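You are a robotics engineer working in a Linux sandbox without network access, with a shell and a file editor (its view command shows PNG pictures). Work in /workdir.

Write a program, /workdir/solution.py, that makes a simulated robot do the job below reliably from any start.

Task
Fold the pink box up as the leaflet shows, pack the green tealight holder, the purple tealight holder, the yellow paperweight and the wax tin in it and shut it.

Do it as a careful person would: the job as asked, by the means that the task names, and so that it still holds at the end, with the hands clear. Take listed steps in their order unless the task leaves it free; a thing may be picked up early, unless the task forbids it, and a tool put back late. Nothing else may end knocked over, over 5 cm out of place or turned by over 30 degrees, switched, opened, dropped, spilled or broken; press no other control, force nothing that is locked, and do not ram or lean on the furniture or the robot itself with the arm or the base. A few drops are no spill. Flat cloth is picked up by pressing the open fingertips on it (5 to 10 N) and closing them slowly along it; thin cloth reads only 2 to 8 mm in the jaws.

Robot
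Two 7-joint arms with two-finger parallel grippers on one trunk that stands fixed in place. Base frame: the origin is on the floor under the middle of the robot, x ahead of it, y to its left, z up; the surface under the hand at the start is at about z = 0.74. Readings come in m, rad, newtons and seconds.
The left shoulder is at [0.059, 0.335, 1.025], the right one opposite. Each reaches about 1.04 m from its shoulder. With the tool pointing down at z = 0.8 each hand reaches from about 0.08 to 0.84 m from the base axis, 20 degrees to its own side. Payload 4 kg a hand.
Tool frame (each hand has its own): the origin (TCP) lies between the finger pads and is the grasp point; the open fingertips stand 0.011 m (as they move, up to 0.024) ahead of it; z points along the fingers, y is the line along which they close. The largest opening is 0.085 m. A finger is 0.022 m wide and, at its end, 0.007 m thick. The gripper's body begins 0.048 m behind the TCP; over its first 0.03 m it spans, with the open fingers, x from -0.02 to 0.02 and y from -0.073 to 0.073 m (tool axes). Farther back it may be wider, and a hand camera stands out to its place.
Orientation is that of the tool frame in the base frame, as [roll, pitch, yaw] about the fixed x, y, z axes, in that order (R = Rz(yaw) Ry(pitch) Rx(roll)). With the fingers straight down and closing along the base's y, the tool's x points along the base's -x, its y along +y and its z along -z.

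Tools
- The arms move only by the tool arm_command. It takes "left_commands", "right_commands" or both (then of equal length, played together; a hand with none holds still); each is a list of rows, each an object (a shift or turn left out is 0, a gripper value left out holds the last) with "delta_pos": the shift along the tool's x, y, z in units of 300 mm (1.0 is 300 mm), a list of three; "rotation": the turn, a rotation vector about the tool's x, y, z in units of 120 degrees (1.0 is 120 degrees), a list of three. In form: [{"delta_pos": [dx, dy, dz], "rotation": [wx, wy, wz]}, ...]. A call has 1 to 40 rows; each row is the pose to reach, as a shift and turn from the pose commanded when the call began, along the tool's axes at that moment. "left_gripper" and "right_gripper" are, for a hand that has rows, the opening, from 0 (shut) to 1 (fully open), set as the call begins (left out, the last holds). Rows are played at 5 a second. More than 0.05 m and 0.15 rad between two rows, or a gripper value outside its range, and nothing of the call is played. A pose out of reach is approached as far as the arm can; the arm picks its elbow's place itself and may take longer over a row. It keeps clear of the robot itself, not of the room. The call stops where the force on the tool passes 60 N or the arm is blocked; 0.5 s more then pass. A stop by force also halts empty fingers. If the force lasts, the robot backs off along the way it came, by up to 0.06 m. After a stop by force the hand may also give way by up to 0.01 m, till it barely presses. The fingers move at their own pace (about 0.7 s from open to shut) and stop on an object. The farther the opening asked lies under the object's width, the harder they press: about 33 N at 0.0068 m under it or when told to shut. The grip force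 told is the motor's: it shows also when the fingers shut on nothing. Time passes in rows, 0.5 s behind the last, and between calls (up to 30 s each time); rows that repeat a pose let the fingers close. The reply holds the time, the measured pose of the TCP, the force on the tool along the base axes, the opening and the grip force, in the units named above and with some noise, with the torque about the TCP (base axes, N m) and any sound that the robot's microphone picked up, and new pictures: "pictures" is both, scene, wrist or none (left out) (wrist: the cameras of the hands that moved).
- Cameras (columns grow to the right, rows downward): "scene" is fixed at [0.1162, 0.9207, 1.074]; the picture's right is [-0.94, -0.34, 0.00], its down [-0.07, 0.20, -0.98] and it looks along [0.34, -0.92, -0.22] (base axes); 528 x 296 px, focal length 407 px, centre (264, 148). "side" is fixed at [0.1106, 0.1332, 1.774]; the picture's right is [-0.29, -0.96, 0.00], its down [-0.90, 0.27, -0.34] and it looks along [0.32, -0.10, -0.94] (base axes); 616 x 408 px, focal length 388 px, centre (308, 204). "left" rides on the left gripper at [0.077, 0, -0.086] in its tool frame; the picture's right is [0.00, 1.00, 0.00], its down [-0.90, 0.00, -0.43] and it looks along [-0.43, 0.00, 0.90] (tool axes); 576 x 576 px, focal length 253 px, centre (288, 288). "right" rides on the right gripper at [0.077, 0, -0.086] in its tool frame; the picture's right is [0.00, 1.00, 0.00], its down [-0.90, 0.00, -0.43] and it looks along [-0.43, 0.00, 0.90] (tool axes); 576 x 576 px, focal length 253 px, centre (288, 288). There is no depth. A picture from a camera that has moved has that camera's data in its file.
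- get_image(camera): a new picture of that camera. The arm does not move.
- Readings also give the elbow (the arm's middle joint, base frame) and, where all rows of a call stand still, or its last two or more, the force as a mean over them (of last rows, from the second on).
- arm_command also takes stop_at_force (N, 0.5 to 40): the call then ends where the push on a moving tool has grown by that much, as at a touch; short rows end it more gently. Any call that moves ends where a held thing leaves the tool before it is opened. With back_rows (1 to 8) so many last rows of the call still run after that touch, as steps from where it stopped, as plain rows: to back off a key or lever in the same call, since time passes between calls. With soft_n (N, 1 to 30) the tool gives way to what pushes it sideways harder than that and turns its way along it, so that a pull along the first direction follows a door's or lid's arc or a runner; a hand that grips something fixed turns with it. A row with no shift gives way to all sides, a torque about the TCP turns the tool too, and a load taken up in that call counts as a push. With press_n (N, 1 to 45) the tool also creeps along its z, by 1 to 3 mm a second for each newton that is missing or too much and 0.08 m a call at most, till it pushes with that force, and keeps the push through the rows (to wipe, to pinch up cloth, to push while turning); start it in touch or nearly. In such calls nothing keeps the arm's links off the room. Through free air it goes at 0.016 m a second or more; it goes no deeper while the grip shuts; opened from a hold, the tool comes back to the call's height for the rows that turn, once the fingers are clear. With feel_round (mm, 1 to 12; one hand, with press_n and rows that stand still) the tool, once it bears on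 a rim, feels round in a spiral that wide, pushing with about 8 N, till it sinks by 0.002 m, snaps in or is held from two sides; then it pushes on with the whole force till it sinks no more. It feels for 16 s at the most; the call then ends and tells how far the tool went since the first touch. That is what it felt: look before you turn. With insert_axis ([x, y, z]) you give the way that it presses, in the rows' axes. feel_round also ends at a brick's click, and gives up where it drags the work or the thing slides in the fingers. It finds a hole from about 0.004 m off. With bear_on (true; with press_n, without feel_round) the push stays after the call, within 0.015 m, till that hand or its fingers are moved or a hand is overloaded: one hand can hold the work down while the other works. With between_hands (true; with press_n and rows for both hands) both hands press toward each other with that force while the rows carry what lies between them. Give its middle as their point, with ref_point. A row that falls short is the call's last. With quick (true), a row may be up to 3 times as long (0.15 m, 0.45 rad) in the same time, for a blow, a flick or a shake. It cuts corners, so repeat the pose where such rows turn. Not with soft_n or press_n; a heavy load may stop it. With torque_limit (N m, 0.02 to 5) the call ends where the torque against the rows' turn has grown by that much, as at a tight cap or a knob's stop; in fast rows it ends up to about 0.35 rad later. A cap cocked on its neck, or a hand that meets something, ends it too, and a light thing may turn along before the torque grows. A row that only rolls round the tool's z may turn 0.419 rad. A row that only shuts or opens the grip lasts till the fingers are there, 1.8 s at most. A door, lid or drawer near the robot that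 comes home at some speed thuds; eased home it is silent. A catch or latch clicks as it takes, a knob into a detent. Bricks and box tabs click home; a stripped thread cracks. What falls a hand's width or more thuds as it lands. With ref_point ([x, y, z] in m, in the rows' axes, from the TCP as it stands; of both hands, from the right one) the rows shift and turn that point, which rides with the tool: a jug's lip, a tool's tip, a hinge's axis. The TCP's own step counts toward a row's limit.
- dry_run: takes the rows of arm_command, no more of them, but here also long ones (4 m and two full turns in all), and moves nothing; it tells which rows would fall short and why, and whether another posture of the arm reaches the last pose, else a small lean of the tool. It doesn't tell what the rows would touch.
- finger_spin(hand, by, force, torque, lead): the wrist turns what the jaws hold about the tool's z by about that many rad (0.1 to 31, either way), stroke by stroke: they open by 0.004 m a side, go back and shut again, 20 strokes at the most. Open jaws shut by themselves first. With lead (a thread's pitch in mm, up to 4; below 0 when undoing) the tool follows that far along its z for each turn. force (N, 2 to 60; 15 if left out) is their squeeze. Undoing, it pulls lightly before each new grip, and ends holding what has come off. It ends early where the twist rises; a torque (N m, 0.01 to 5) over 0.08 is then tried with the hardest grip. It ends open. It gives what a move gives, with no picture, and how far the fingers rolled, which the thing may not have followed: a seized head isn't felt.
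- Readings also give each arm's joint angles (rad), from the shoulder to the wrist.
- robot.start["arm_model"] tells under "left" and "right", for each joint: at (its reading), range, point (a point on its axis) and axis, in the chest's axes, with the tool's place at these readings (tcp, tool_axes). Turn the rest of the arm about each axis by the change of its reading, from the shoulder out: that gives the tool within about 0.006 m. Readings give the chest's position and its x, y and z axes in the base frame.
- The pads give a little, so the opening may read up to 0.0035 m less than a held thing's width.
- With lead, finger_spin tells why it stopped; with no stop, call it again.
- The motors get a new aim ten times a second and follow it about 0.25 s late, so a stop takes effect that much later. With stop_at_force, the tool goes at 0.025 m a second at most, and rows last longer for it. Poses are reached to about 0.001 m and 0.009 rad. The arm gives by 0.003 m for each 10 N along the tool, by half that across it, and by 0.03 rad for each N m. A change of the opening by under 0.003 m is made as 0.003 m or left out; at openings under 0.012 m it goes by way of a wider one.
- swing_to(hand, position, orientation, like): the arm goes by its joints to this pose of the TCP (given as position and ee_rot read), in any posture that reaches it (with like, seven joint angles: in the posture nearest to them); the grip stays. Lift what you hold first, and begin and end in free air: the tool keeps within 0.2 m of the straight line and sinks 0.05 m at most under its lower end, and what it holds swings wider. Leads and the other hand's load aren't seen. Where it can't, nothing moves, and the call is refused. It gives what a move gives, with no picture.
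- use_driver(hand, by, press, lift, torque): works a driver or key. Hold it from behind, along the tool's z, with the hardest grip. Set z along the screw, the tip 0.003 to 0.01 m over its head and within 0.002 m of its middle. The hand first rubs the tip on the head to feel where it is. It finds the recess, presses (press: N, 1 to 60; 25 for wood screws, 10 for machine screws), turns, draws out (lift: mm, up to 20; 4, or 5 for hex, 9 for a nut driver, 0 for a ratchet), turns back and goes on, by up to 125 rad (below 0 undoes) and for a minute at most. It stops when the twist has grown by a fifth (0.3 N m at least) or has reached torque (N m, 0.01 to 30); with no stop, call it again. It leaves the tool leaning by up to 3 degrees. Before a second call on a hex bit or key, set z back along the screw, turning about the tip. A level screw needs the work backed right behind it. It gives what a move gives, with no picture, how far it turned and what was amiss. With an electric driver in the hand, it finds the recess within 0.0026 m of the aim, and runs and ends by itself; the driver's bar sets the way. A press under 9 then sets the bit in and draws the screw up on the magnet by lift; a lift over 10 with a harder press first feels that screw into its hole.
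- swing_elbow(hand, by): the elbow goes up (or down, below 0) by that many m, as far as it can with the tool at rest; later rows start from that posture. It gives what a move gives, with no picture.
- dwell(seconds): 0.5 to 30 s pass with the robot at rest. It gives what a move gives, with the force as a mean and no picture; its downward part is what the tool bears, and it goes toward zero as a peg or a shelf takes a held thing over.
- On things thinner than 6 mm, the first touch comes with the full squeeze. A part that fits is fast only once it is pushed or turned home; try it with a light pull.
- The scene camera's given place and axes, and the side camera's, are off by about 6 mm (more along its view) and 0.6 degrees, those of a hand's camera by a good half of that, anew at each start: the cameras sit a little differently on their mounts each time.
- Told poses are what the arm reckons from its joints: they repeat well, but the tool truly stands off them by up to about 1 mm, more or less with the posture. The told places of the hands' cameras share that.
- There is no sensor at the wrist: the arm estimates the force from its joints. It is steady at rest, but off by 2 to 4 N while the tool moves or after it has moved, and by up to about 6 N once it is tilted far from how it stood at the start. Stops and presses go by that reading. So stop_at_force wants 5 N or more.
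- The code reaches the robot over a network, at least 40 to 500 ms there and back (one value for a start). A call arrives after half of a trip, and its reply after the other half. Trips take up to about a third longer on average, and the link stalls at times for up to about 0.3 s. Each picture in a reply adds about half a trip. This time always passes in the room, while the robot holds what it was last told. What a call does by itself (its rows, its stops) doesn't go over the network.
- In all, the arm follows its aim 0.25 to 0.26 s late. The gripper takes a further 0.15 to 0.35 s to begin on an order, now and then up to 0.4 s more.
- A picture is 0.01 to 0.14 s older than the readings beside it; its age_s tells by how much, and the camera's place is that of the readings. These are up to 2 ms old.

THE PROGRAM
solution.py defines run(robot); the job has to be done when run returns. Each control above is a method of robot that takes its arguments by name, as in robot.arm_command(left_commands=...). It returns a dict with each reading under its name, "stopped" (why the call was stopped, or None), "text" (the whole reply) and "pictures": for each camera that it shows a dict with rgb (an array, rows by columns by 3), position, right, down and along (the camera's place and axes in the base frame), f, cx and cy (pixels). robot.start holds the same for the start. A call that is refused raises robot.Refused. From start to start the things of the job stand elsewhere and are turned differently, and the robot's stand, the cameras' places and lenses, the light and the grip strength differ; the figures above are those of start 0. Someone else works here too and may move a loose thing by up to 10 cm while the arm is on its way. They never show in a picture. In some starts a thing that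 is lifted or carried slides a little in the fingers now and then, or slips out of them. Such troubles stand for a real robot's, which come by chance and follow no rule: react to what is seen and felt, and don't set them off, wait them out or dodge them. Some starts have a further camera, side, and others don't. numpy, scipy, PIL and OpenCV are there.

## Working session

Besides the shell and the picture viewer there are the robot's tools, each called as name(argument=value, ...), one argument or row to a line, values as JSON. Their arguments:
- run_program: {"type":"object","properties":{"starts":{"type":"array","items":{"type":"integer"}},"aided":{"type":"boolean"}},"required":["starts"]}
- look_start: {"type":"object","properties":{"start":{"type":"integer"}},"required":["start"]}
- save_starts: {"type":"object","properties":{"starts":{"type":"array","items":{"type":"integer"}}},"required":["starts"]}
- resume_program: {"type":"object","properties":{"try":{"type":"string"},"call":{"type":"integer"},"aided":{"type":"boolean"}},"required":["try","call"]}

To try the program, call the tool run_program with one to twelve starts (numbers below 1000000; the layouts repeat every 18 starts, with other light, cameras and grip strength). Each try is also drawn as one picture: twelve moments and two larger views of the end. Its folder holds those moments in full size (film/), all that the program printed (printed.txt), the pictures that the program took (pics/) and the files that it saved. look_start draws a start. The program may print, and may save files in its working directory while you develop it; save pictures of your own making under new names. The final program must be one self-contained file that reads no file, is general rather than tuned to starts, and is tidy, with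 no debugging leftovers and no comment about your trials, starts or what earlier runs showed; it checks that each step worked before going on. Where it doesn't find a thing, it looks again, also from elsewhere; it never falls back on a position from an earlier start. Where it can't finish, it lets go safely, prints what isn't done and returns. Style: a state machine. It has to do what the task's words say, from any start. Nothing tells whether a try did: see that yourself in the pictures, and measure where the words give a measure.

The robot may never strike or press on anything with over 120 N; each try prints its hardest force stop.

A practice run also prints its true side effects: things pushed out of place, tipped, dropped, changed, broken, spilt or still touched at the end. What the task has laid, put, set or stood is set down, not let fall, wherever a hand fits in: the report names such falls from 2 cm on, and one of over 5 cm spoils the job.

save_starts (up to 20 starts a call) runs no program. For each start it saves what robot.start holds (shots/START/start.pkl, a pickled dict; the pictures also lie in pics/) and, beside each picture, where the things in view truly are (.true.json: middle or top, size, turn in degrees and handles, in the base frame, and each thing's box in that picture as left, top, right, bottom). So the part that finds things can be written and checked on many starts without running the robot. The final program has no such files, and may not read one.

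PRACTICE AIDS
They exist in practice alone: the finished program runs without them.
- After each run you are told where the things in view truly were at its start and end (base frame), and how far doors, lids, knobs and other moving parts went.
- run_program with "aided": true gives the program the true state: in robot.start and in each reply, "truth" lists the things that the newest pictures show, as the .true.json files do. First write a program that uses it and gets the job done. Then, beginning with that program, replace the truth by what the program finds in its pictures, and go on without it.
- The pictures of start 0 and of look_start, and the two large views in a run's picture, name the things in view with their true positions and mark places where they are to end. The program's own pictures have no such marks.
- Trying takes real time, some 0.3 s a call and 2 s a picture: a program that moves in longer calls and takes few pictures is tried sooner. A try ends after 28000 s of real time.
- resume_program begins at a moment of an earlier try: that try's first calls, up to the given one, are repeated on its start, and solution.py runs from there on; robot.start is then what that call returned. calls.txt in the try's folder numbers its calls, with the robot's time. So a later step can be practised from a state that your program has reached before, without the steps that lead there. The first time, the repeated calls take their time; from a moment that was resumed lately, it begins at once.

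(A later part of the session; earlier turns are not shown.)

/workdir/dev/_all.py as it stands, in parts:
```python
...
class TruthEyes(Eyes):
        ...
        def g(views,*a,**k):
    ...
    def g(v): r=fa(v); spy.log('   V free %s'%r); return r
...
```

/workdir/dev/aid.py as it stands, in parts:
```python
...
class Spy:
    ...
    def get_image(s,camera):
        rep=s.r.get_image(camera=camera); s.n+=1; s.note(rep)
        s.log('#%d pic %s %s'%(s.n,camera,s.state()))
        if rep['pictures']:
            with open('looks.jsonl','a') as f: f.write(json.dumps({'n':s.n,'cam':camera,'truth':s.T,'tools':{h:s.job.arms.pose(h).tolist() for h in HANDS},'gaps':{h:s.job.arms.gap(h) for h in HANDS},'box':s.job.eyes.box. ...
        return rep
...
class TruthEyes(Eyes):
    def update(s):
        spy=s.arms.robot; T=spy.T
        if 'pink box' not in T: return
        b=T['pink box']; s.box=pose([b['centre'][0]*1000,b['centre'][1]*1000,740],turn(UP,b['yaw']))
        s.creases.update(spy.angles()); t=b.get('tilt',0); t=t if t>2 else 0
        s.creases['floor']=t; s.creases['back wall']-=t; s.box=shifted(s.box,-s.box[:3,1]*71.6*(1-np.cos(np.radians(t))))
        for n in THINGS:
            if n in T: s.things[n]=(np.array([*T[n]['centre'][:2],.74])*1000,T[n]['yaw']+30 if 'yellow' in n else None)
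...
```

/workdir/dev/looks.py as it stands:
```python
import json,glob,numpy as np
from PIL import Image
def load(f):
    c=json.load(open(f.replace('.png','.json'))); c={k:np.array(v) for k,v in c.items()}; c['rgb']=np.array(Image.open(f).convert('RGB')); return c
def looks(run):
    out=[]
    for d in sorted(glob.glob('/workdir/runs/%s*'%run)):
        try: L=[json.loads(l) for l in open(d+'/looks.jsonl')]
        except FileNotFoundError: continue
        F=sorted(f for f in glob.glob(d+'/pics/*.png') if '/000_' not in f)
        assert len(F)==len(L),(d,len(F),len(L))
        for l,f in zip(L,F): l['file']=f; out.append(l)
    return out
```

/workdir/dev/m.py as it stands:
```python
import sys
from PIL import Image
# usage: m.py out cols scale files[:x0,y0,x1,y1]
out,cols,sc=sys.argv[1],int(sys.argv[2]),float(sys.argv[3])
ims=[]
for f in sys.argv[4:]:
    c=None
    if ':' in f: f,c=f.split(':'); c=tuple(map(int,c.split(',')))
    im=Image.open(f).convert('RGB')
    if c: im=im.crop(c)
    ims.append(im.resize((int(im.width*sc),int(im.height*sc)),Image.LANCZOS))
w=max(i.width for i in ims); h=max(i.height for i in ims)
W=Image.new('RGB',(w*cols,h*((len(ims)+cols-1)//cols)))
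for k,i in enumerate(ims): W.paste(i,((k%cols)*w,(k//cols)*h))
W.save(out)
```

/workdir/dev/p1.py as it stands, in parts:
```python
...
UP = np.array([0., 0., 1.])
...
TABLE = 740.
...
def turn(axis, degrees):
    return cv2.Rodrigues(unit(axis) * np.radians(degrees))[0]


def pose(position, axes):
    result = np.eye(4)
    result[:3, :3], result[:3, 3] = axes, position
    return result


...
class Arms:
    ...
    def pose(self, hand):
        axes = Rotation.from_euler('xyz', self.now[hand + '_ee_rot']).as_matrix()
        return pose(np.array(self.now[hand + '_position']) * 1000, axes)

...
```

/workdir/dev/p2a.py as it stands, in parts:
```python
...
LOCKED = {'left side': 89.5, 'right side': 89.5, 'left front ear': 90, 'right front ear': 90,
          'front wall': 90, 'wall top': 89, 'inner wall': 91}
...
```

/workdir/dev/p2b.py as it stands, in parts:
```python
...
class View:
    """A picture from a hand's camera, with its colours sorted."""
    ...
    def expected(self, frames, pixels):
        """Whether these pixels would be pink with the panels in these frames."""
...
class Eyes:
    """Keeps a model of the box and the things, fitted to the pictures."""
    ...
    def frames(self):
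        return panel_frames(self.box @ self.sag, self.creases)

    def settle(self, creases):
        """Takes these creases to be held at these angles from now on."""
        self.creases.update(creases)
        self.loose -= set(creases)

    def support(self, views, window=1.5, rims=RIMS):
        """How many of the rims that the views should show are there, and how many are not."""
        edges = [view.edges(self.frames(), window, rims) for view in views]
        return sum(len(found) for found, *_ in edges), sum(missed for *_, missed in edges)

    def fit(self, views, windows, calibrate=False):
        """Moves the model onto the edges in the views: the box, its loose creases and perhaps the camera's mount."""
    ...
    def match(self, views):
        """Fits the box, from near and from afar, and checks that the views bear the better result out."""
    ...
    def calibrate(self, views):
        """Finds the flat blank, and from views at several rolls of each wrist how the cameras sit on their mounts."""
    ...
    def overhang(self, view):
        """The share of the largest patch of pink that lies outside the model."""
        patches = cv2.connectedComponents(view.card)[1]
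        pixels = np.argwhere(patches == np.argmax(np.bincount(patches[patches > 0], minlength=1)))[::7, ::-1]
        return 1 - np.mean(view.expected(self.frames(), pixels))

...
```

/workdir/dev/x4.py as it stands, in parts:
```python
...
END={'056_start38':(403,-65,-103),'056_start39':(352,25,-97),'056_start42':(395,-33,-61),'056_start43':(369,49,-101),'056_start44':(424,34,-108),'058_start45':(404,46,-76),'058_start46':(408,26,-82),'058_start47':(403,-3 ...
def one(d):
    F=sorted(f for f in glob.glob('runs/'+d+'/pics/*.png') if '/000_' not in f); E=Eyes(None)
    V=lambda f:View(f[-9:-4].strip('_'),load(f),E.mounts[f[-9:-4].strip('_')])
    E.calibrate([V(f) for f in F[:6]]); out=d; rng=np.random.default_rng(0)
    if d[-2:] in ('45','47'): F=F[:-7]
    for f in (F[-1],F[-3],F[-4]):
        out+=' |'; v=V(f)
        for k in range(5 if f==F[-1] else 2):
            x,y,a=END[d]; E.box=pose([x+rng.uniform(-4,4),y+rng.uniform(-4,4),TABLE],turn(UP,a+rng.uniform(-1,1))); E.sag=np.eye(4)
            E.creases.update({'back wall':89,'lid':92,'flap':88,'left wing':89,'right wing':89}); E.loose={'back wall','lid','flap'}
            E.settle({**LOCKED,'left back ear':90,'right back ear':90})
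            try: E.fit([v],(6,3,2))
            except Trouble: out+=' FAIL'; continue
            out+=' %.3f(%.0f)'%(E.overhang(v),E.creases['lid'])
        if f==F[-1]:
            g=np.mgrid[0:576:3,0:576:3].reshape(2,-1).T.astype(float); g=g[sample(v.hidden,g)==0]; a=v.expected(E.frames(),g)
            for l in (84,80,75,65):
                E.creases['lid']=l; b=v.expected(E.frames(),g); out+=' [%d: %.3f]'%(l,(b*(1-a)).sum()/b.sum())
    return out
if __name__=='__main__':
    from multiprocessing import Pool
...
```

View /workdir/dev/a.png

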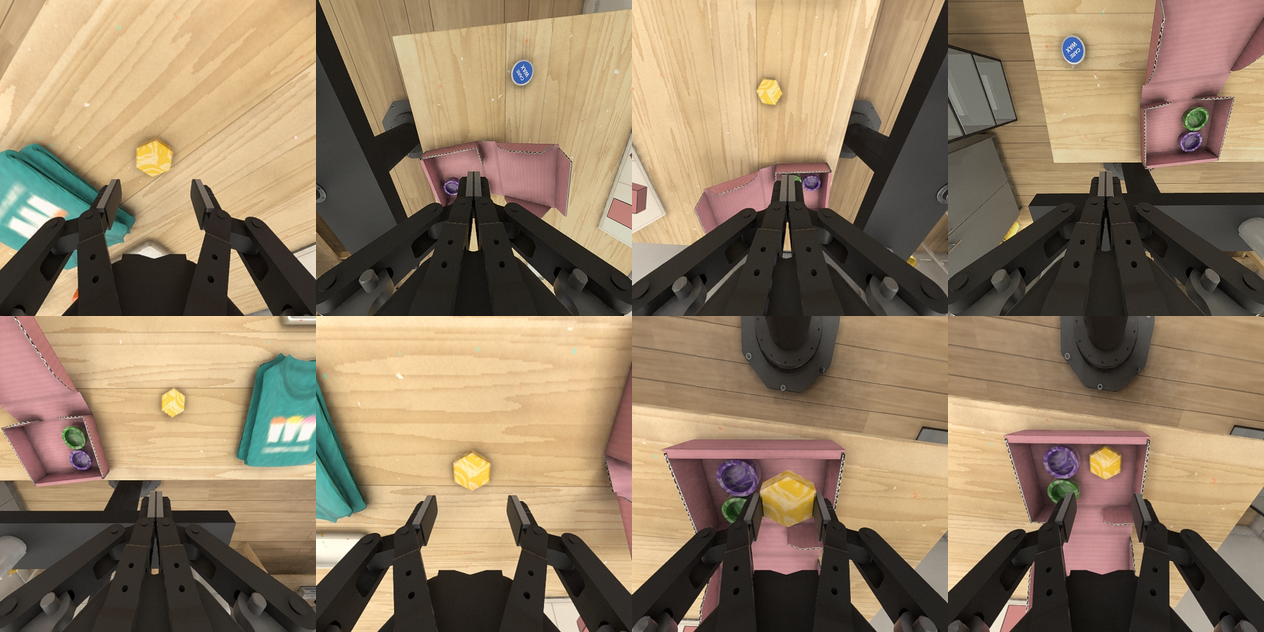

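run_program(
  starts=[50,52,53,36,37,40],
)

```text
start 50: the program ran to its end; ended at 956 s after 429 calls; force stops 0; side effects: none; picture: runs/059_start50/film.png
truly, at the start (base frame, m): pink box middle [0.502, -0.031, 0.741], turned -60.0 degrees; green tealight holder middle [0.398, 0.167, 0.751], turned -14.0 degrees; pink box inside top [0.503, -0.03, 0.743], turned -60.0 degrees; purple tealight holder middle [0.297, -0.166, 0.751], turned 61.0 degrees; yellow paperweight middle [0.44, -0.296, 0.749], turned -14.0 degrees; wax tin middle [0.547, 0.277, 0.749], turned 170.0 degrees; pink box left back ear middle [0.53, 0.113, 0.741], turned to 0.0 degrees (shut 90.0, open 0.0); pink box left lid wing middle [0.617, 0.151, 0.741], turned to 0.0 degrees (shut 90.0, open 0.0); pink box left side middle [0.446, 0.066, 0.741], turned to 0.0 degrees (shut 90.0, open 0.0); pink box back wall middle [0.585, 0.017, 0.741], turned to -0.0 degrees (shut 90.0, open 0.0); pink box lid middle [0.664, 0.063, 0.741], turned to -0.0 degrees (shut 90.0, open 0.0); pink box right front ear middle [0.473, -0.176, 0.741], turned to -0.0 degrees (shut 90.0, open 0.0); pink box left front ear middle [0.362, 0.017, 0.741], turned to -0.0 degrees (shut 90.0, open 0.0); pink box lid flap middle [0.739, 0.106, 0.741], turned to 0.0 degrees (shut 90.0, open 0.0); pink box right side middle [0.557, -0.127, 0.741], turned to 0.0 degrees (shut 90.0, open 0.0); pink box wall top middle [0.394, -0.093, 0.741], turned to -0.0 degrees (shut 90.0, open 0.0)
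truly, at the end (base frame, m): pink box middle [0.44, -0.075, 0.741], turned -59.0 degrees; green tealight holder middle [0.483, -0.09, 0.754], turned 2.0 degrees; pink box inside top [0.442, -0.074, 0.743], turned -59.0 degrees; purple tealight holder middle [0.436, -0.119, 0.754], turned 76.0 degrees; yellow paperweight middle [0.402, -0.057, 0.752], turned 30.0 degrees; wax tin middle [0.449, -0.028, 0.752], turned -174.0 degrees; folded teal t-shirt middle [0.446, -0.495, 0.771], turned -89.0 degrees; folded teal t-shirt middle [0.449, -0.49, 0.75], turned -91.0 degrees; pink box left back ear middle [0.469, 0.011, 0.766], turned to 89.7 degrees (shut 90.0, open 0.0); pink box right front ear middle [0.411, -0.159, 0.766], turned to 89.6 degrees (shut 90.0, open 0.0); pink box left lid wing middle [0.4, -0.003, 0.771], turned to 89.4 degrees (shut 90.0, open 0.0); pink box right side middle [0.485, -0.15, 0.766], turned to 89.3 degrees (shut 90.0, open 0.0); pink box right lid wing middle [0.484, -0.145, 0.771], turned to 88.9 degrees (shut 90.0, open 0.0); pink box left side middle [0.396, 0.0, 0.766], turned to 89.3 degrees (shut 90.0, open 0.0); pink box wall top middle [0.381, -0.11, 0.791], turned to 87.5 degrees (shut 90.0, open 0.0); pink box front wall middle [0.378, -0.112, 0.766], turned to 89.4 degrees (shut 90.0, open 0.0)
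truly, parts that move: pink box left back ear turns from 90 (shut) to 0 (open) degrees: 0 at the start, -3 to 162 on the way, 89.7 at the end; pink box left lid wing turns from 90 (shut) to 0 (open) degrees: 0 at the start, 0 to 171.3 on the way, 89.4 at the end; pink box left side turns from 90 (shut) to 0 (open) degrees: 0 at the start, 0 to 136.2 on the way, 89.3 at the end; pink box back wall turns from 90 (shut) to 0 (open) degrees: -0 at the start, -1.3 to 90.5 on the way, 90.2 at the end; pink box lid turns from 90 (shut) to 0 (open) degrees: -0 at the start, -0.1 to 91 on the way, 91 at the end; pink box right front ear turns from 90 (shut) to 0 (open) degrees: -0 at the start, -1.4 to 164.2 on the way, 89.6 at the end; pink box left front ear turns from 90 (shut) to 0 (open) degrees: -0 at the start, -3 to 161.3 on the way, 89.6 at the end; pink box lid flap turns from 90 (shut) to 0 (open) degrees: 0 at the start, 0 to 113.2 on the way, 89.2 at the end
The box is folded, packed and shut.

start 52: the program ran to its end; ended at 892 s after 414 calls; force stops 0; side effects: none; picture: runs/059_start52/film.png
truly, at the start (base frame, m): pink box middle [0.379, -0.018, 0.741], turned -78.0 degrees; green tealight holder middle [0.386, 0.251, 0.751], turned -91.0 degrees; pink box inside top [0.38, -0.018, 0.743], turned -78.0 degrees; purple tealight holder middle [0.32, -0.228, 0.751], turned 24.0 degrees; yellow paperweight middle [0.538, -0.285, 0.749], turned 35.0 degrees; wax tin middle [0.522, 0.274, 0.749], turned 165.0 degrees; pink box left back ear middle [0.449, 0.11, 0.741], turned to 0.0 degrees (shut 90.0, open 0.0); pink box left lid wing middle [0.544, 0.12, 0.741], turned to 0.0 degrees (shut 90.0, open 0.0); pink box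 right side middle [0.402, -0.127, 0.741], turned to 0.0 degrees (shut 90.0, open 0.0); pink box right back ear middle [0.496, -0.107, 0.741], turned to 0.0 degrees (shut 90.0, open 0.0); pink box right front ear middle [0.307, -0.147, 0.741], turned to -0.0 degrees (shut 90.0, open 0.0); pink box left side middle [0.356, 0.09, 0.741], turned to 0.0 degrees (shut 90.0, open 0.0); pink box lid middle [0.562, 0.021, 0.741], turned to -0.0 degrees (shut 90.0, open 0.0); pink box back wall middle [0.473, 0.002, 0.741], turned to -0.0 degrees (shut 90.0, open 0.0); pink box right lid wing middle [0.586, -0.077, 0.741], turned to 0.0 degrees (shut 90.0, open 0.0); pink box front wall middle [0.285, -0.038, 0.741], turned to -0.0 degrees (shut 90.0, open 0.0)
truly, at the end (base frame, m): pink box middle [0.367, -0.022, 0.741], turned -79.0 degrees; green tealight holder middle [0.403, -0.049, 0.754], turned -95.0 degrees; pink box inside top [0.369, -0.022, 0.743], turned -79.0 degrees; purple tealight holder middle [0.349, -0.059, 0.754], turned 36.0 degrees; yellow paperweight middle [0.337, 0.008, 0.752], turned 72.0 degrees; wax tin middle [0.388, 0.018, 0.752], turned 161.0 degrees; pink box right side middle [0.384, -0.107, 0.766], turned to 89.4 degrees (shut 90.0, open 0.0); pink box right lid wing middle [0.386, -0.102, 0.77], turned to 89.1 degrees (shut 90.0, open 0.0); pink box left lid wing middle [0.354, 0.059, 0.77], turned to 89.5 degrees (shut 90.0, open 0.0); pink box left side middle [0.351, 0.063, 0.766], turned to 89.4 degrees (shut 90.0, open 0.0); pink box left back ear middle [0.423, 0.049, 0.766], turned to 89.6 degrees (shut 90.0, open 0.0); folded teal t-shirt middle [0.396, -0.495, 0.771], turned -89.0 degrees; folded teal t-shirt middle [0.399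, -0.49, 0.75], turned -91.0 degrees; pink box right back ear middle [0.446, -0.067, 0.766], turned to 89.6 degrees (shut 90.0, open 0.0); pink box right front ear middle [0.312, -0.092, 0.766], turned to 89.6 degrees (shut 90.0, open 0.0); pink box back wall middle [0.438, -0.008, 0.766], turned to 89.8 degrees (shut 90.0, open 0.0)
truly, parts that move: pink box left back ear turns from 90 (shut) to 0 (open) degrees: 0 at the start, -2.8 to 161.8 on the way, 89.6 at the end; pink box left lid wing turns from 90 (shut) to 0 (open) degrees: 0 at the start, 0 to 172 on the way, 89.5 at the end; pink box right side turns from 90 (shut) to 0 (open) degrees: 0 at the start, 0 to 135.5 on the way, 89.4 at the end; pink box right back ear turns from 90 (shut) to 0 (open) degrees: 0 at the start, -1.7 to 161.3 on the way, 89.6 at the end; pink box right front ear turns from 90 (shut) to 0 (open) degrees: -0 at the start, -1.7 to 161 on the way, 89.6 at the end; pink box left side turns from 90 (shut) to 0 (open) degrees: 0 at the start, 0 to 136.1 on the way, 89.4 at the end; pink box lid turns from 90 (shut) to 0 (open) degrees: -0 at the start, -0.1 to 91.9 on the way, 91.9 at the end; pink box back wall turns from 90 (shut) to 0 (open) degrees: -0 at the start, -1.4 to 90.5 on the way, 89.8 at the end
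The box is folded, packed and shut.

start 53: the program ran to its end; ended at 1015 s after 470 calls; force stops 0; side effects: none; picture: runs/059_start53/film.png
truly, at the start (base frame, m): pink box middle [0.443, -0.035, 0.741], turned -88.0 degrees; green tealight holder middle [0.702, 0.163, 0.751], turned -57.0 degrees; pink box inside top [0.444, -0.035, 0.743], turned -88.0 degrees; purple tealight holder middle [0.342, -0.276, 0.751], turned 19.0 degrees; yellow paperweight middle [0.496, -0.208, 0.749], turned -26.0 degrees; wax tin middle [0.51, 0.189, 0.749], turned 103.0 degrees; pink box right back ear middle [0.541, -0.143, 0.741], turned to 0.0 degrees (shut 90.0, open 0.0); pink box right side middle [0.446, -0.146, 0.741], turned to 0.0 degrees (shut 90.0, open 0.0); pink box right lid wing middle [0.636, -0.13, 0.741], turned to 0.0 degrees (shut 90.0, open 0.0); pink box right front ear middle [0.348, -0.148, 0.741], turned to -0.0 degrees (shut 90.0, open 0.0); pink box back wall middle [0.539, -0.032, 0.741], turned to -0.0 degrees (shut 90.0, open 0.0); pink box lid middle [0.63, -0.029, 0.741], turned to -0.0 degrees (shut 90.0, open 0.0); pink box left side middle [0.439, 0.077, 0.741], turned to 0.0 degrees (shut 90.0, open 0.0); pink box front wall middle [0.346, -0.037, 0.741], turned to -0.0 degrees (shut 90.0, open 0.0); pink box left front ear middle [0.342, 0.074, 0.741], turned to -0.0 degrees (shut 90.0, open 0.0); pink box left back ear middle [0.535, 0.079, 0.741], turned to 0.0 degrees (shut 90.0, open 0.0)
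truly, at the end (base frame, m): pink box middle [0.362, -0.034, 0.741], turned -92.0 degrees; green tealight holder middle [0.389, -0.067, 0.754], turned -75.0 degrees; pink box inside top [0.364, -0.034, 0.743], turned -92.0 degrees; purple tealight holder middle [0.334, -0.063, 0.754], turned 32.0 degrees; yellow paperweight middle [0.341, 0.006, 0.752], turned -1.0 degrees; wax tin middle [0.393, 0.002, 0.752], turned 102.0 degrees; pink box right lid wing middle [0.363, -0.116, 0.77], turned to 88.7 degrees (shut 90.0, open 0.0); pink box right side middle [0.36, -0.12, 0.766], turned to 89.4 degrees (shut 90.0, open 0.0); pink box left lid wing middle [0.368, 0.049, 0.77], turned to 88.8 degrees (shut 90.0, open 0.0); pink box left side middle [0.365, 0.053, 0.766], turned to 89.4 degrees (shut 90.0, open 0.0); folded teal t-shirt middle [0.446, -0.495, 0.771], turned -89.0 degrees; pink box right back ear middle [0.429, -0.095, 0.766], turned to 89.5 degrees (shut 90.0, open 0.0); pink box left back ear middle [0.432, 0.024, 0.766], turned to 89.5 degrees (shut 90.0, open 0.0); folded teal t-shirt middle [0.449, -0.49, 0.75], turned -91.0 degrees; pink box left front ear middle [0.296, 0.026, 0.766], turned to 89.6 degrees (shut 90.0, open 0.0); pink box right front ear middle [0.292, -0.089, 0.766], turned to 89.6 degrees (shut 90.0, open 0.0)
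truly, parts that move: pink box right back ear turns from 90 (shut) to 0 (open) degrees: 0 at the start, -2.4 to 161.5 on the way, 89.5 at the end; pink box right side turns from 90 (shut) to 0 (open) degrees: 0 at the start, 0 to 135.8 on the way, 89.4 at the end; pink box right lid wing turns from 90 (shut) to 0 (open) degrees: 0 at the start, 0 to 170.6 on the way, 88.7 at the end; pink box right front ear turns from 90 (shut) to 0 (open) degrees: -0 at the start, -2.4 to 161.6 on the way, 89.6 at the end; pink box back wall turns from 90 (shut) to 0 (open) degrees: -0 at the start, -1.4 to 90.5 on the way, 89 at the end; pink box lid turns from 90 (shut) to 0 (open) degrees: -0 at the start, -0.1 to 92.5 on the way, 92.5 at the end; pink box left side turns from 90 (shut) to 0 (open) degrees: 0 at the start, 0 to 135.9 on the way, 89.4 at the end; pink box front wall turns from 90 (shut) to 0 (open) degrees: -0 at the start, -0.1 to 90.6 on the way, 89.4 at the end
Could not shut the lid: the lid does not stay shut.
The box is folded, packed and shut.

start 36: the program ran to its end; ended at 880 s after 422 calls; force stops 0; side effects: none; picture: runs/059_start36/film.png
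truly, at the start (base frame, m): pink box middle [0.583, 0.092, 0.741], turned 104.0 degrees; green tealight holder middle [0.561, 0.36, 0.751], turned -7.0 degrees; pink box inside top [0.581, 0.092, 0.743], turned 104.0 degrees; purple tealight holder middle [0.29, -0.112, 0.751], turned -128.0 degrees; yellow paperweight middle [0.519, -0.205, 0.749], turned -38.0 degrees; wax tin middle [0.362, 0.289, 0.749], turned 115.0 degrees; pink box left lid wing middle [0.423, -0.052, 0.741], turned to 0.0 degrees (shut 90.0, open 0.0); pink box left back ear middle [0.518, -0.039, 0.741], turned to 0.0 degrees (shut 90.0, open 0.0); pink box lid middle [0.402, 0.046, 0.741], turned to 0.0 degrees (shut 90.0, open 0.0); pink box right side middle [0.556, 0.2, 0.741], turned to 0.0 degrees (shut 90.0, open 0.0); pink box back wall middle [0.49, 0.068, 0.741], turned to -0.0 degrees (shut 90.0, open 0.0); pink box lid flap middle [0.318, 0.024, 0.741], turned to 0.0 degrees (shut 90.0, open 0.0); pink box left side middle [0.61, -0.016, 0.741], turned to 0.0 degrees (shut 90.0, open 0.0); pink box right front ear middle [0.65, 0.224, 0.741], turned to -0.0 degrees (shut 90.0, open 0.0); pink box right back ear middle [0.463, 0.176, 0.741], turned to 0.0 degrees (shut 90.0, open 0.0); pink box right lid wing middle [0.374, 0.142, 0.741], turned to 0.0 degrees (shut 90.0, open 0.0)
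truly, at the end (base frame, m): pink box middle [0.581, 0.092, 0.741], turned 105.0 degrees; green tealight holder middle [0.542, 0.116, 0.754], turned -67.0 degrees; pink box inside top [0.579, 0.092, 0.743], turned 105.0 degrees; purple tealight holder middle [0.593, 0.13, 0.754], turned 65.0 degrees; wax tin middle [0.562, 0.051, 0.752], turned 98.0 degrees; pink box left back ear middle [0.53, 0.017, 0.766], turned to 89.5 degrees (shut 90.0, open 0.0); pink box right side middle [0.558, 0.176, 0.766], turned to 89.4 degrees (shut 90.0, open 0.0); pink box right lid wing middle [0.556, 0.171, 0.77], turned to 89.8 degrees (shut 90.0, open 0.0); pink box left lid wing middle [0.598, 0.012, 0.77], turned to 89.0 degrees (shut 90.0, open 0.0); pink box left side middle [0.603, 0.008, 0.766], turned to 89.4 degrees (shut 90.0, open 0.0); pink box right back ear middle [0.499, 0.132, 0.766], turned to 89.5 degrees (shut 90.0, open 0.0); pink box back wall middle [0.511, 0.074, 0.766], turned to 88.1 degrees (shut 90.0, open 0.0); pink box right front ear middle [0.632, 0.166, 0.766], turned to 89.6 degrees (shut 90.0, open 0.0); pink box lid middle [0.575, 0.091, 0.789], turned to 93.2 degrees (shut 90.0, open 0.0); folded teal t-shirt middle [0.396, -0.445, 0.771], turned -89.0 degrees; pink box wall top middle [0.647, 0.11, 0.791], turned to 88.1 degrees (shut 90.0, open 0.0)
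truly, parts that move: pink box left lid wing turns from 90 (shut) to 0 (open) degrees: 0 at the start, 0 to 172 on the way, 89 at the end; pink box left back ear turns from 90 (shut) to 0 (open) degrees: 0 at the start, -1.9 to 163.3 on the way, 89.5 at the end; pink box lid turns from 90 (shut) to 0 (open) degrees: 0 at the start, -0.1 to 93.2 on the way, 93.2 at the end; pink box right side turns from 90 (shut) to 0 (open) degrees: 0 at the start, 0 to 135.5 on the way, 89.4 at the end; pink box back wall turns from 90 (shut) to 0 (open) degrees: -0 at the start, -1.2 to 90.6 on the way, 88.1 at the end; pink box lid flap turns from 90 (shut) to 0 (open) degrees: 0 at the start, 0 to 112.4 on the way, 86.6 at the end; pink box left side turns from 90 (shut) to 0 (open) degrees: 0 at the start, 0 to 135.5 on the way, 89.4 at the end; pink box right front ear turns from 90 (shut) to 0 (open) degrees: -0 at the start, -1.9 to 163 on the way, 89.6 at the end
Could not pack the purple tealight holder: the purple tealight holder does not lie in its place.
The box is folded, packed and shut.

start 37: the program ran to its end; ended at 874 s after 415 calls; force stops 0; side effects: none; picture: runs/059_start37/film.png
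truly, at the start (base frame, m): pink box middle [0.383, -0.089, 0.741], turned -72.0 degrees; green tealight holder middle [0.327, 0.182, 0.751], turned -39.0 degrees; pink box inside top [0.385, -0.089, 0.743], turned -72.0 degrees; purple tealight holder middle [0.329, -0.328, 0.751], turned -175.0 degrees; yellow paperweight middle [0.472, -0.32, 0.749], turned -117.0 degrees; wax tin middle [0.45, 0.141, 0.749], turned 143.0 degrees; pink box left lid wing middle [0.533, 0.065, 0.741], turned to 0.0 degrees (shut 90.0, open 0.0); pink box left back ear middle [0.44, 0.046, 0.741], turned to 0.0 degrees (shut 90.0, open 0.0); pink box right side middle [0.417, -0.195, 0.741], turned to 0.0 degrees (shut 90.0, open 0.0); pink box right front ear middle [0.325, -0.225, 0.741], turned to -0.0 degrees (shut 90.0, open 0.0); pink box right back ear middle [0.508, -0.165, 0.741], turned to 0.0 degrees (shut 90.0, open 0.0); pink box lid middle [0.561, -0.031, 0.741], turned to -0.0 degrees (shut 90.0, open 0.0); pink box lid flap middle [0.643, -0.005, 0.741], turned to 0.0 degrees (shut 90.0, open 0.0); pink box back wall middle [0.474, -0.06, 0.741], turned to -0.0 degrees (shut 90.0, open 0.0); pink box left side middle [0.348, 0.016, 0.741], turned to 0.0 degrees (shut 90.0, open 0.0); folded teal t-shirt middle [0.396, -0.545, 0.771], turned -89.0 degrees
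truly, at the end (base frame, m): pink box middle [0.366, -0.091, 0.741], turned -72.0 degrees; green tealight holder middle [0.404, -0.113, 0.754], turned -22.0 degrees; pink box inside top [0.368, -0.09, 0.743], turned -72.0 degrees; purple tealight holder middle [0.352, -0.13, 0.754], turned -157.0 degrees; yellow paperweight middle [0.332, -0.065, 0.752], turned -102.0 degrees; wax tin middle [0.384, -0.048, 0.752], turned 146.0 degrees; pink box right lid wing middle [0.396, -0.168, 0.771], turned to 88.7 degrees (shut 90.0, open 0.0); pink box right side middle [0.393, -0.173, 0.766], turned to 89.3 degrees (shut 90.0, open 0.0); folded teal t-shirt middle [0.396, -0.545, 0.771], turned -89.0 degrees; pink box left back ear middle [0.414, -0.013, 0.766], turned to 89.4 degrees (shut 90.0, open 0.0); pink box left lid wing middle [0.345, -0.011, 0.771], turned to 88.5 degrees (shut 90.0, open 0.0); pink box left side middle [0.34, -0.008, 0.766], turned to 89.3 degrees (shut 90.0, open 0.0); folded teal t-shirt middle [0.399, -0.54, 0.75], turned -91.0 degrees; pink box right front ear middle [0.319, -0.166, 0.766], turned to 89.6 degrees (shut 90.0, open 0.0); pink box right back ear middle [0.45, -0.126, 0.766], turned to 89.4 degrees (shut 90.0, open 0.0); pink box back wall middle [0.436, -0.069, 0.766], turned to 87.4 degrees (shut 90.0, open 0.0)
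truly, parts that move: pink box left lid wing turns from 90 (shut) to 0 (open) degrees: 0 at the start, 0 to 170.3 on the way, 88.5 at the end; pink box left back ear turns from 90 (shut) to 0 (open) degrees: 0 at the start, -4 to 163.9 on the way, 89.4 at the end; pink box right side turns from 90 (shut) to 0 (open) degrees: 0 at the start, 0 to 135.5 on the way, 89.3 at the end; pink box right front ear turns from 90 (shut) to 0 (open) degrees: -0 at the start, -1.9 to 160.7 on the way, 89.6 at the end; pink box right back ear turns from 90 (shut) to 0 (open) degrees: 0 at the start, -1.9 to 162.4 on the way, 89.4 at the end; pink box lid turns from 90 (shut) to 0 (open) degrees: -0 at the start, -0.1 to 93 on the way, 93 at the end; pink box lid flap turns from 90 (shut) to 0 (open) degrees: 0 at the start, 0 to 112 on the way, 86.7 at the end; pink box back wall turns from 90 (shut) to 0 (open) degrees: -0 at the start, -1.2 to 90.5 on the way, 87.4 at the end
The box is folded, packed and shut.

start 40: the program ran to its end; ended at 1014 s after 470 calls; force stops 0; side effects: none; picture: runs/059_start40/film.png
truly, at the start (base frame, m): pink box middle [0.522, -0.041, 0.741], turned -92.0 degrees; green tealight holder middle [0.361, 0.232, 0.751], turned 54.0 degrees; pink box inside top [0.523, -0.041, 0.743], turned -92.0 degrees; purple tealight holder middle [0.314, 0.109, 0.751], turned 137.0 degrees; yellow paperweight middle [0.422, -0.221, 0.749], turned 98.0 degrees; wax tin middle [0.505, 0.168, 0.749], turned -121.0 degrees; pink box right side middle [0.517, -0.152, 0.741], turned to 0.0 degrees (shut 90.0, open 0.0); pink box right front ear middle [0.419, -0.147, 0.741], turned to -0.0 degrees (shut 90.0, open 0.0);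 pink box right back ear middle [0.612, -0.156, 0.741], turned to 0.0 degrees (shut 90.0, open 0.0); pink box front wall middle [0.425, -0.036, 0.741], turned to -0.0 degrees (shut 90.0, open 0.0); pink box back wall middle [0.618, -0.045, 0.741], turned to -0.0 degrees (shut 90.0, open 0.0); pink box wall top middle [0.398, -0.035, 0.741], turned to -0.0 degrees (shut 90.0, open 0.0); folded teal t-shirt middle [0.446, -0.445, 0.771], turned -89.0 degrees; pink box right lid wing middle [0.707, -0.149, 0.741], turned to 0.0 degrees (shut 90.0, open 0.0); pink box inner wall middle [0.37, -0.034, 0.741], turned to 0.0 degrees (shut 90.0, open 0.0); folded teal t-shirt middle [0.449, -0.44, 0.75], turned -91.0 degrees
truly, at the end (base frame, m): pink box middle [0.371, -0.029, 0.741], turned -92.0 degrees; green tealight holder middle [0.396, -0.063, 0.754], turned 27.0 degrees; pink box inside top [0.372, -0.029, 0.743], turned -92.0 degrees; purple tealight holder middle [0.342, -0.062, 0.754], turned -165.0 degrees; yellow paperweight middle [0.348, 0.006, 0.752], turned 118.0 degrees; wax tin middle [0.404, 0.004, 0.752], turned -121.0 degrees; folded teal t-shirt middle [0.446, -0.445, 0.771], turned -89.0 degrees; folded teal t-shirt middle [0.449, -0.44, 0.75], turned -91.0 degrees; pink box left lid wing middle [0.378, 0.053, 0.771], turned to 89.4 degrees (shut 90.0, open 0.0); pink box right lid wing middle [0.371, -0.111, 0.771], turned to 88.7 degrees (shut 90.0, open 0.0); pink box left side middle [0.374, 0.058, 0.766], turned to 89.3 degrees (shut 90.0, open 0.0); pink box right side middle [0.367, -0.116, 0.766], turned to 89.4 degrees (shut 90.0, open 0.0); pink box left back ear middle [0.441, 0.028, 0.766], turned to 89.5 degrees (shut 90.0, open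 0.0); pink box left front ear middle [0.304, 0.031, 0.766], turned to 89.6 degrees (shut 90.0, open 0.0); pink box right front ear middle [0.3, -0.084, 0.766], turned to 89.6 degrees (shut 90.0, open 0.0); pink box lid middle [0.377, -0.029, 0.789], turned to 93.0 degrees (shut 90.0, open 0.0)
truly, parts that move: pink box right side turns from 90 (shut) to 0 (open) degrees: 0 at the start, 0 to 135.6 on the way, 89.4 at the end; pink box right front ear turns from 90 (shut) to 0 (open) degrees: -0 at the start, -2.1 to 161.1 on the way, 89.6 at the end; pink box right back ear turns from 90 (shut) to 0 (open) degrees: 0 at the start, -2.1 to 163.1 on the way, 91.8 at the end; pink box front wall turns from 90 (shut) to 0 (open) degrees: -0 at the start, -0.1 to 90.6 on the way, 89.4 at the end; pink box back wall turns from 90 (shut) to 0 (open) degrees: -0 at the start, -1.7 to 90.5 on the way, 88.2 at the end; pink box wall top turns from 90 (shut) to 0 (open) degrees: -0 at the start, -0 to 90.1 on the way, 87.6 at the end; pink box right lid wing turns from 90 (shut) to 0 (open) degrees: 0 at the start, 0 to 170.3 on the way, 88.7 at the end; pink box inner wall turns from 90 (shut) to 0 (open) degrees: 0 at the start, 0 to 136.6 on the way, 91.5 at the end
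Could not pack the green tealight holder: the green tealight holder is not between the fingers.
Could not pack the green tealight holder: the green tealight holder is not between the fingers.
The box is folded, packed and shut.
```

```bash
cd /workdir; ls runs/059_start36/pics/*.png | tail -21 | xargs -n1 basename | tr '\n' ' '; python3 dev/m.py dev/a.png 5 0.48 $(ls runs/059_start36/pics/*.png | tail -16 | sed -n '1,3p;7p;8,13p') $(ls runs/059_start53/pics/*.png | tail -8 | sed -n '1,2p;3p;7,8p')
```

```text
342_left.png 347_left.png 354_left.png 362_left.png 367_right.png 375_right.png 382_right.png 391_left.png 392_right.png 396_left.png 397_right.png 401_right.png 408_right.png 415_right.png 421_left.png 428_left.png 435_left.png 441_right.png 448_left.png 459_left.png 471_left.png 
```

View /workdir/dev/a.png

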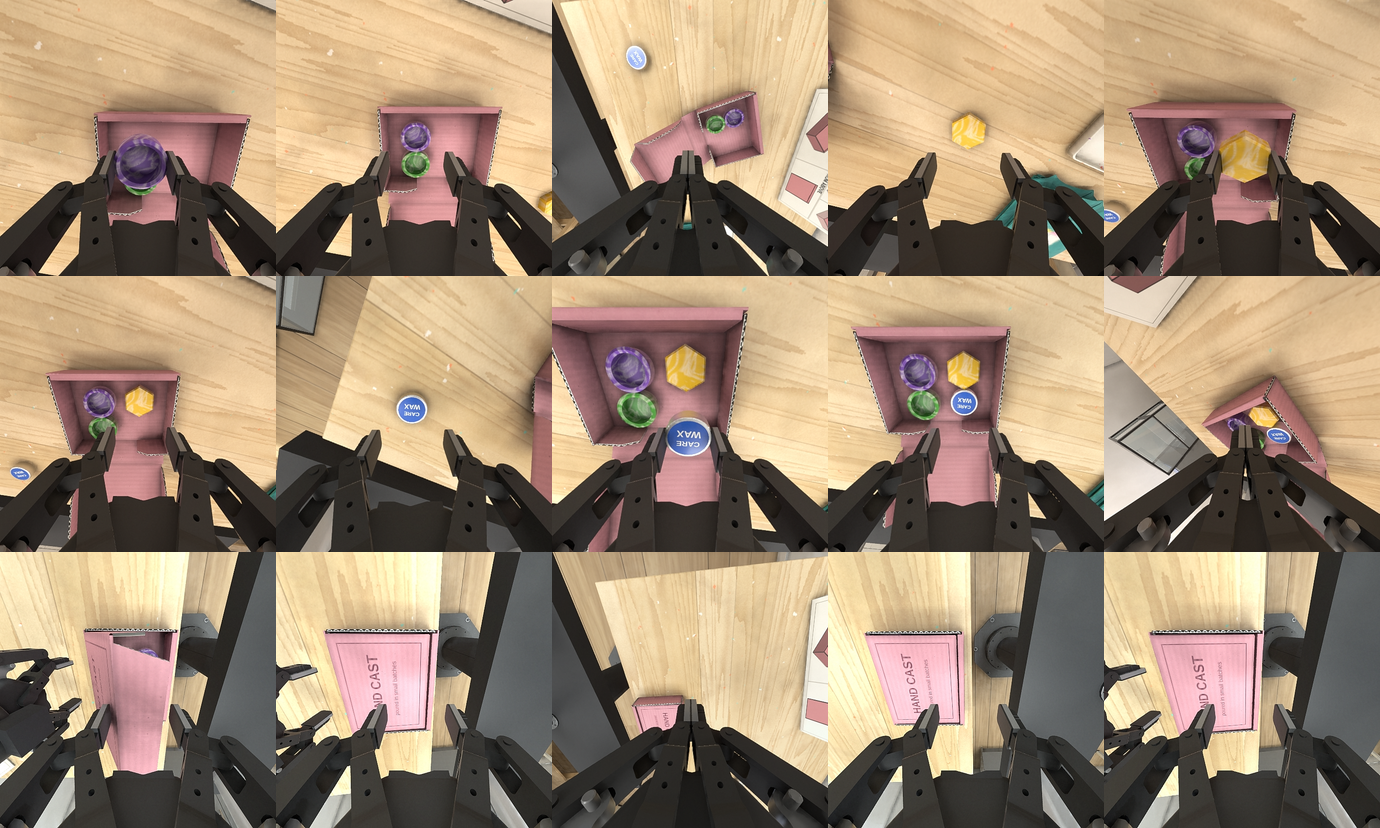

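```bash
cd /workdir && cat > dev/x5.py <<'E'
import sys; sys.path.insert(0,'dev')
exec(''.join(open('dev/%s.py'%p).read() for p in ('p1','p2a','p2b')))
from looks import *
d='059_start53'
F=sorted(f for f in glob.glob('runs/'+d+'/pics/*.png') if '/000_' not in f); E=Eyes(None)
V=lambda f:View(f[-9:-4].strip('_'),load(f),E.mounts[f[-9:-4].strip('_')])
E.calibrate([V(f) for f in F[:6]]); rng=np.random.default_rng(0); a,b=V(F[-8]),V(F[-7]); print(F[-8:-6])
T=pose([362,-34,TABLE],turn(UP,-92))
for k in range(8):
    E.box=T@pose([rng.uniform(-2,2),k*1.5-2,0],np.eye(3)); E.sag=np.eye(4)
    E.creases.update({'lid':28,'flap':55}); E.loose={'lid','flap'}
    E.settle({**LOCKED,'back wall':90,'left back ear':90,'right back ear':90,'left wing':89,'right wing':89})
    try:
        E.match([a]); o=str((np.linalg.inv(T)@E.box)[:2,3].round(1))
        E.creases.update({'back wall':89,'lid':92,'flap':88}); E.loose.add('back wall')
        E.match([b]); print(k,o,(np.linalg.inv(T)@E.box)[:2,3].round(1),'%.0f %.0f %.3f'%(E.creases['back wall'],E.creases['lid'],E.overhang(b)),E.support([b],2))
    except Trouble: print('FAIL')
im=np.array(Image.open(F[-7]).convert('RGB')); g=np.argwhere(b.card)[:,::-1]; e=b.expected(E.frames(),g); im[g[e==0,1],g[e==0,0]]=(0,0,255)
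Image.fromarray(im).save('dev/b.png')
E
python3 dev/x5.py; ls runs/059_start40/pics/*.png | tail -30 | head -18| xargs -n1 basename | tr '\n' ' '; python3 dev/m.py dev/a.png 5 0.48 dev/b.png $(ls runs/059_start40/pics/*.png | tail -30 | head -14)
```

```text
['runs/059_start53/pics/471_right.png', 'runs/059_start53/pics/484_right.png']
0 [-3.2  5.6] [-3.   9.4] 98 92 0.059 (147, np.int64(9))
1 [-3.3  5.6] [-3.   9.4] 98 92 0.059 (148, np.int64(9))
2 [-3.2  5.6] [-3.   9.4] 98 92 0.059 (147, np.int64(9))
3 [-3.2  5.6] [-3.   9.4] 98 92 0.059 (148, np.int64(9))
4 [-3.2  5.6] [-3.   9.4] 98 92 0.059 (147, np.int64(9))
5 [-3.2  5.6] [-3.   9.4] 98 92 0.059 (147, np.int64(9))
6 [-3.2  5.6] [-3.   9.4] 98 92 0.059 (149, np.int64(8))
7 [-3.2  5.6] [-3.   9.4] 98 92 0.059 (148, np.int64(9))
331_right.png 344_right.png 349_left.png 358_left.png 363_left.png 378_left.png 379_right.png 383_left.png 384_right.png 388_left.png 403_left.png 404_right.png 408_left.png 409_right.png 414_left.png 421_left.png 428_left.png 433_left.png 
```

View /workdir/dev/a.png

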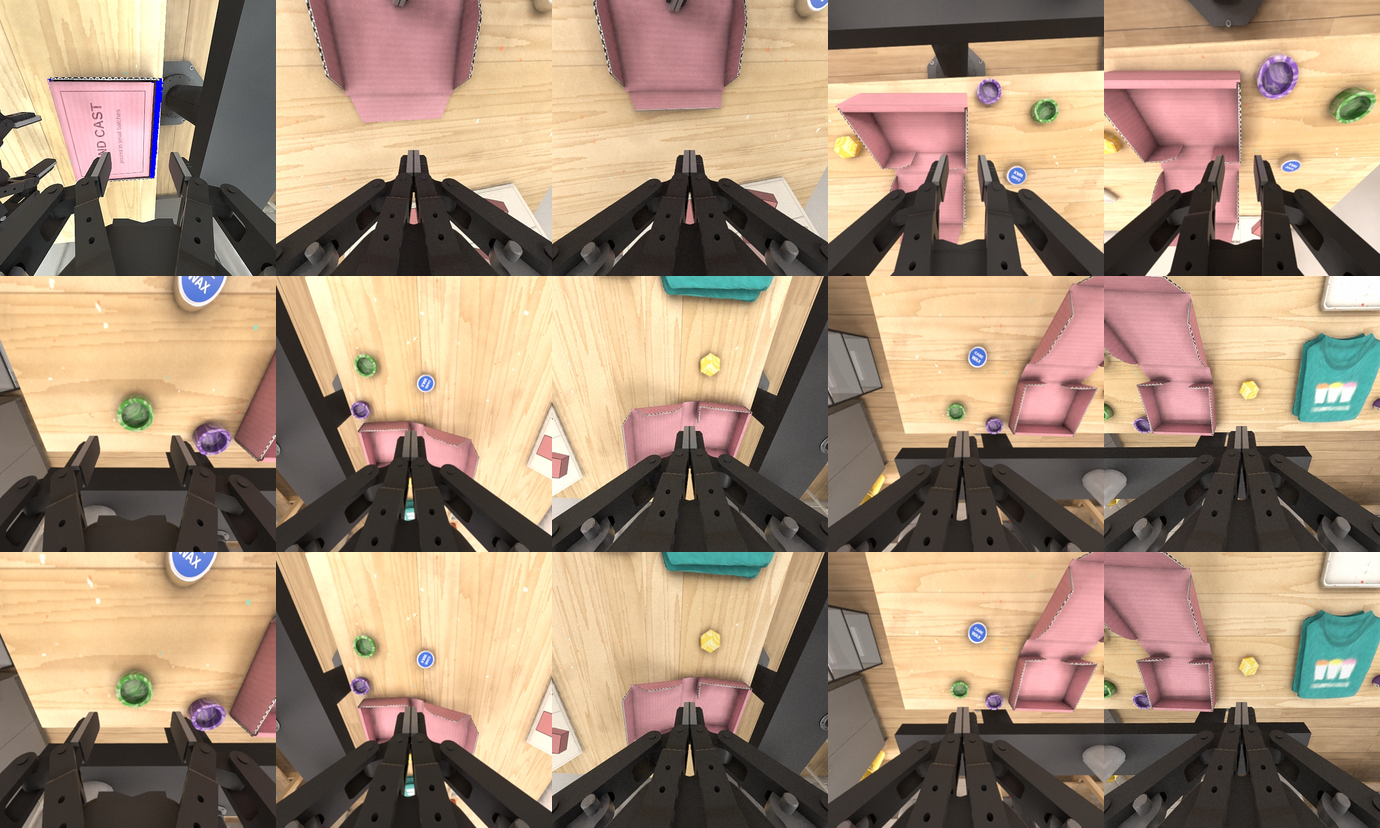

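```bash
cd /workdir && n=$(ls runs/059_start40/pics/*.png | grep -v /000_ | xargs -n1 basename | grep -n 363_left | cut -d: -f1); c=$(grep get_image runs/059_start40/calls.txt | sed -n ${n}p | cut -d' ' -f1); sed -n "$((c-1)),$((c+55))p" runs/059_start40/calls.txt | awk '{printf "%s:%s:%s ", $1,$2,substr($4,1,3)}'; echo; grep -h -A9 "V find gre" runs/055_start4/log.txt | grep -A8 "reach_for" | grep "^#" | cut -c1-150 | head
```

```text
315:704.6:arm 316:704.7:get 317:705.8:arm 318:706.9:arm 319:709.3:arm 320:710.9:arm 321:711.7:arm 322:713.5:arm 323:715.2:arm 324:716.4:arm 325:717.2:arm 326:718.3:arm 327:723.3:swi 328:736.4:swi 329:738.6:arm 330:738.8:get 331:739.0:get 332:744.2:swi 333:749.4:swi 334:750.6:arm 335:750.7:get 336:750.9:get 337:753.2:arm 338:754.6:arm 339:757.7:arm 340:757.9:get 341:759.0:arm 342:760.0:arm 343:762.5:arm 344:764.0:arm 345:764.8:arm 346:766.6:arm 347:768.2:arm 348:770.2:arm 349:771.1:arm 350:772.1:arm 351:777.3:swi 352:783.1:swi 353:785.3:arm 354:785.4:get 355:785.7:get 356:790.9:swi 357:796.0:swi 358:797.3:arm 359:797.4:get 360:797.6:get 361:800.1:arm 362:801.5:arm 363:804.5:arm 364:804.7:get 365:805.9:arm 366:807.0:arm 367:809.4:arm 368:811.2:arm 369:812.1:arm 370:815.2:arm 371:815.3:get 
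#335 t=841 reach_for:1461<pack:1381<<lambda>:1565 | l2 [-257.9  -36.6   32.4] F[-1 -1  1] g70.1 q[-11  36 -40 129  48  31 -67]
#336 t=842 pack:1382<<lambda>:1565<g:1689 | l2 [-258.   -36.6   10.7] F[0 0 1] g70.1 q[ -8  39 -35 130  54  27 -72]
#337 t=845 pack:1383<<lambda>:1565<g:1689 | l6 [-258.2  -36.6    6.7] F[0 0 1] g51.5 q[ -8  39 -35 130  54  27 -72]
#338 t=847 carry:1387<pack:1395<<lambda>:1565 | l6 [-185.2  -36.6   42.2] F[-1  0 -1] g51.5 q[  0  37 -43 123  44  36 -74]
#339 t=848 carry:1387<pack:1396<<lambda>:1565 | l1 [-185.5  -36.3   42.2] F[ 0  0 -1] g51.5 q[ -1  37 -43 123  45  36 -72]
#351 t=872 circle:392<travel:380<reach_for:1455 | l14 [-134.5  -74.6   79.1] F[-1  0 -1] g70.1 q[  3  36 -54 122  44  44 -41]
#352 pic left Ls=89 Rs=89 LF=90 RF=90 LB=89 RB=86 fw=89 top=86 in=93 bw=35 flap=54 Lw=91 Rw=91 [0.385, -0.029, 0.741] -93.0 0
```

```bash
cd /workdir && cat > solution.py <<'E'
def run(robot):
    s=robot.start
    print('\n'.join(l for l in s['text'].split('\n') if not l.startswith(('right','chest','left_joint','left_elbow')))[:900])
    t=robot.get_image(camera='left').get('truth',[]); t=t['things'] if isinstance(t,dict) else t
    print([(x['centre'],x['tilt']) for x in t if 'green' in x['name']])
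E
python3 - <<'E'
s=open('dev/x4.py').read()
s=s.replace("END={","END={'059_start50':(440,-75,-59),'059_start52':(367,-22,-79),'059_start53':(362,-34,-92),'059_start36':(581,92,105),'059_start37':(366,-91,-72),'059_start40':(371,-29,-92),")
i=s.index("    if d[-2:]"); j=s.index("if __name__")
s=s[:i]+"""    if d[-2:] in ('45','47'): F=F[:-7]
    if d[-2:]=='53': F=F[:-6]
    v=V(F[-1])
    for variant in range(3):
        out+=' |'
        for dy in (-5,-2,0,3,6,9):
            x,y,a=END[d]; E.box=pose([x,y,TABLE],turn(UP,a+rng.uniform(-1,1)))@pose([rng.uniform(-3,3),dy,0],np.eye(3)); E.sag=np.eye(4)
            E.creases.update({'back wall':88.5,'lid':92,'flap':88,'left wing':89,'right wing':89}); E.loose={'lid','flap'}|({'back wall'} if variant==0 else set())
            E.settle({**LOCKED,'left back ear':90,'right back ear':90})
            try: E.match([v]) if variant<2 else E.fit([v],(10,6,3,2))
            except Trouble: out+='  F'; continue
            out+=' %2.0f'%(1000*E.overhang(v))+'!'*int(E.creases['lid']<84)
    return out
"""+s[j:]
open('dev/x4.py','w').write(s)
E
OMP_NUM_THREADS=1 python3 dev/x4.py
```

```text
059_start50 |  5  5  5  5  5  5 |  5  5  5  5  5  5 |  5  5  5  5  5 62
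059_start52 |  3  4  3  4  4  4 |  4  4  4  4  4  4 |  3  3  3  3  3 63
059_start53 |  2  2  3 59 59 59 |  2  2  2  2  2  2 |  2  2  2  2  2 60
059_start36 |  3  3  3  3  3  3 |  3  3  4  4  4  4 |  3  3  4  3  3  3
059_start37 |  1  1  1  1  1  1 |  3  3  3  3  2  3 |  3  3  3  3  3  2
059_start40 |  4  4  4  4  3  4 |  3  3  6!  6!  3  3 |  3!  6!  3!  3 77 63
056_start38 |  1  2  2  2  1  1 |  1  1  1  2  1  2 |  1  1  1  1  1 18
056_start39 |  3  3  3  4  3  3 |  4  3  3  3  4  4 |  3  3  3  3 63 63
056_start42 |  5  5  5  5  5  5 |  5  5  5  5  5  5 |  5  5  5  5  5  5
056_start43 |  4  4  4  4  3  4 |  4  4  4  4  4  4 |  3  3  3  4  3 57
056_start44 |  3  3  3  3  3  3 |  3  3  3  3  3  3 |  3  3  3  3  3 60
058_start45 |  5  6  6  5  5  5 |  6  6  6  6  6  6 |  6  6  6  6  6 65
058_start46 |  4  4  4  4  4  4 |  3  3  3  3  3  3 |  3  3  3  3  3 63
058_start47 |  2  2  2  2  2  2 |  2  2  2  2  2  2 |  2  2  1  2  1 14
058_start48 |  4  4  4 66 66  F |  6  6  6  5 86 86 |  6  6  5  6 86 65
058_start49 |  3  2  2  2  2  3 |  2  4  3  2  3  3 |  3  3  2  3  3 62
```

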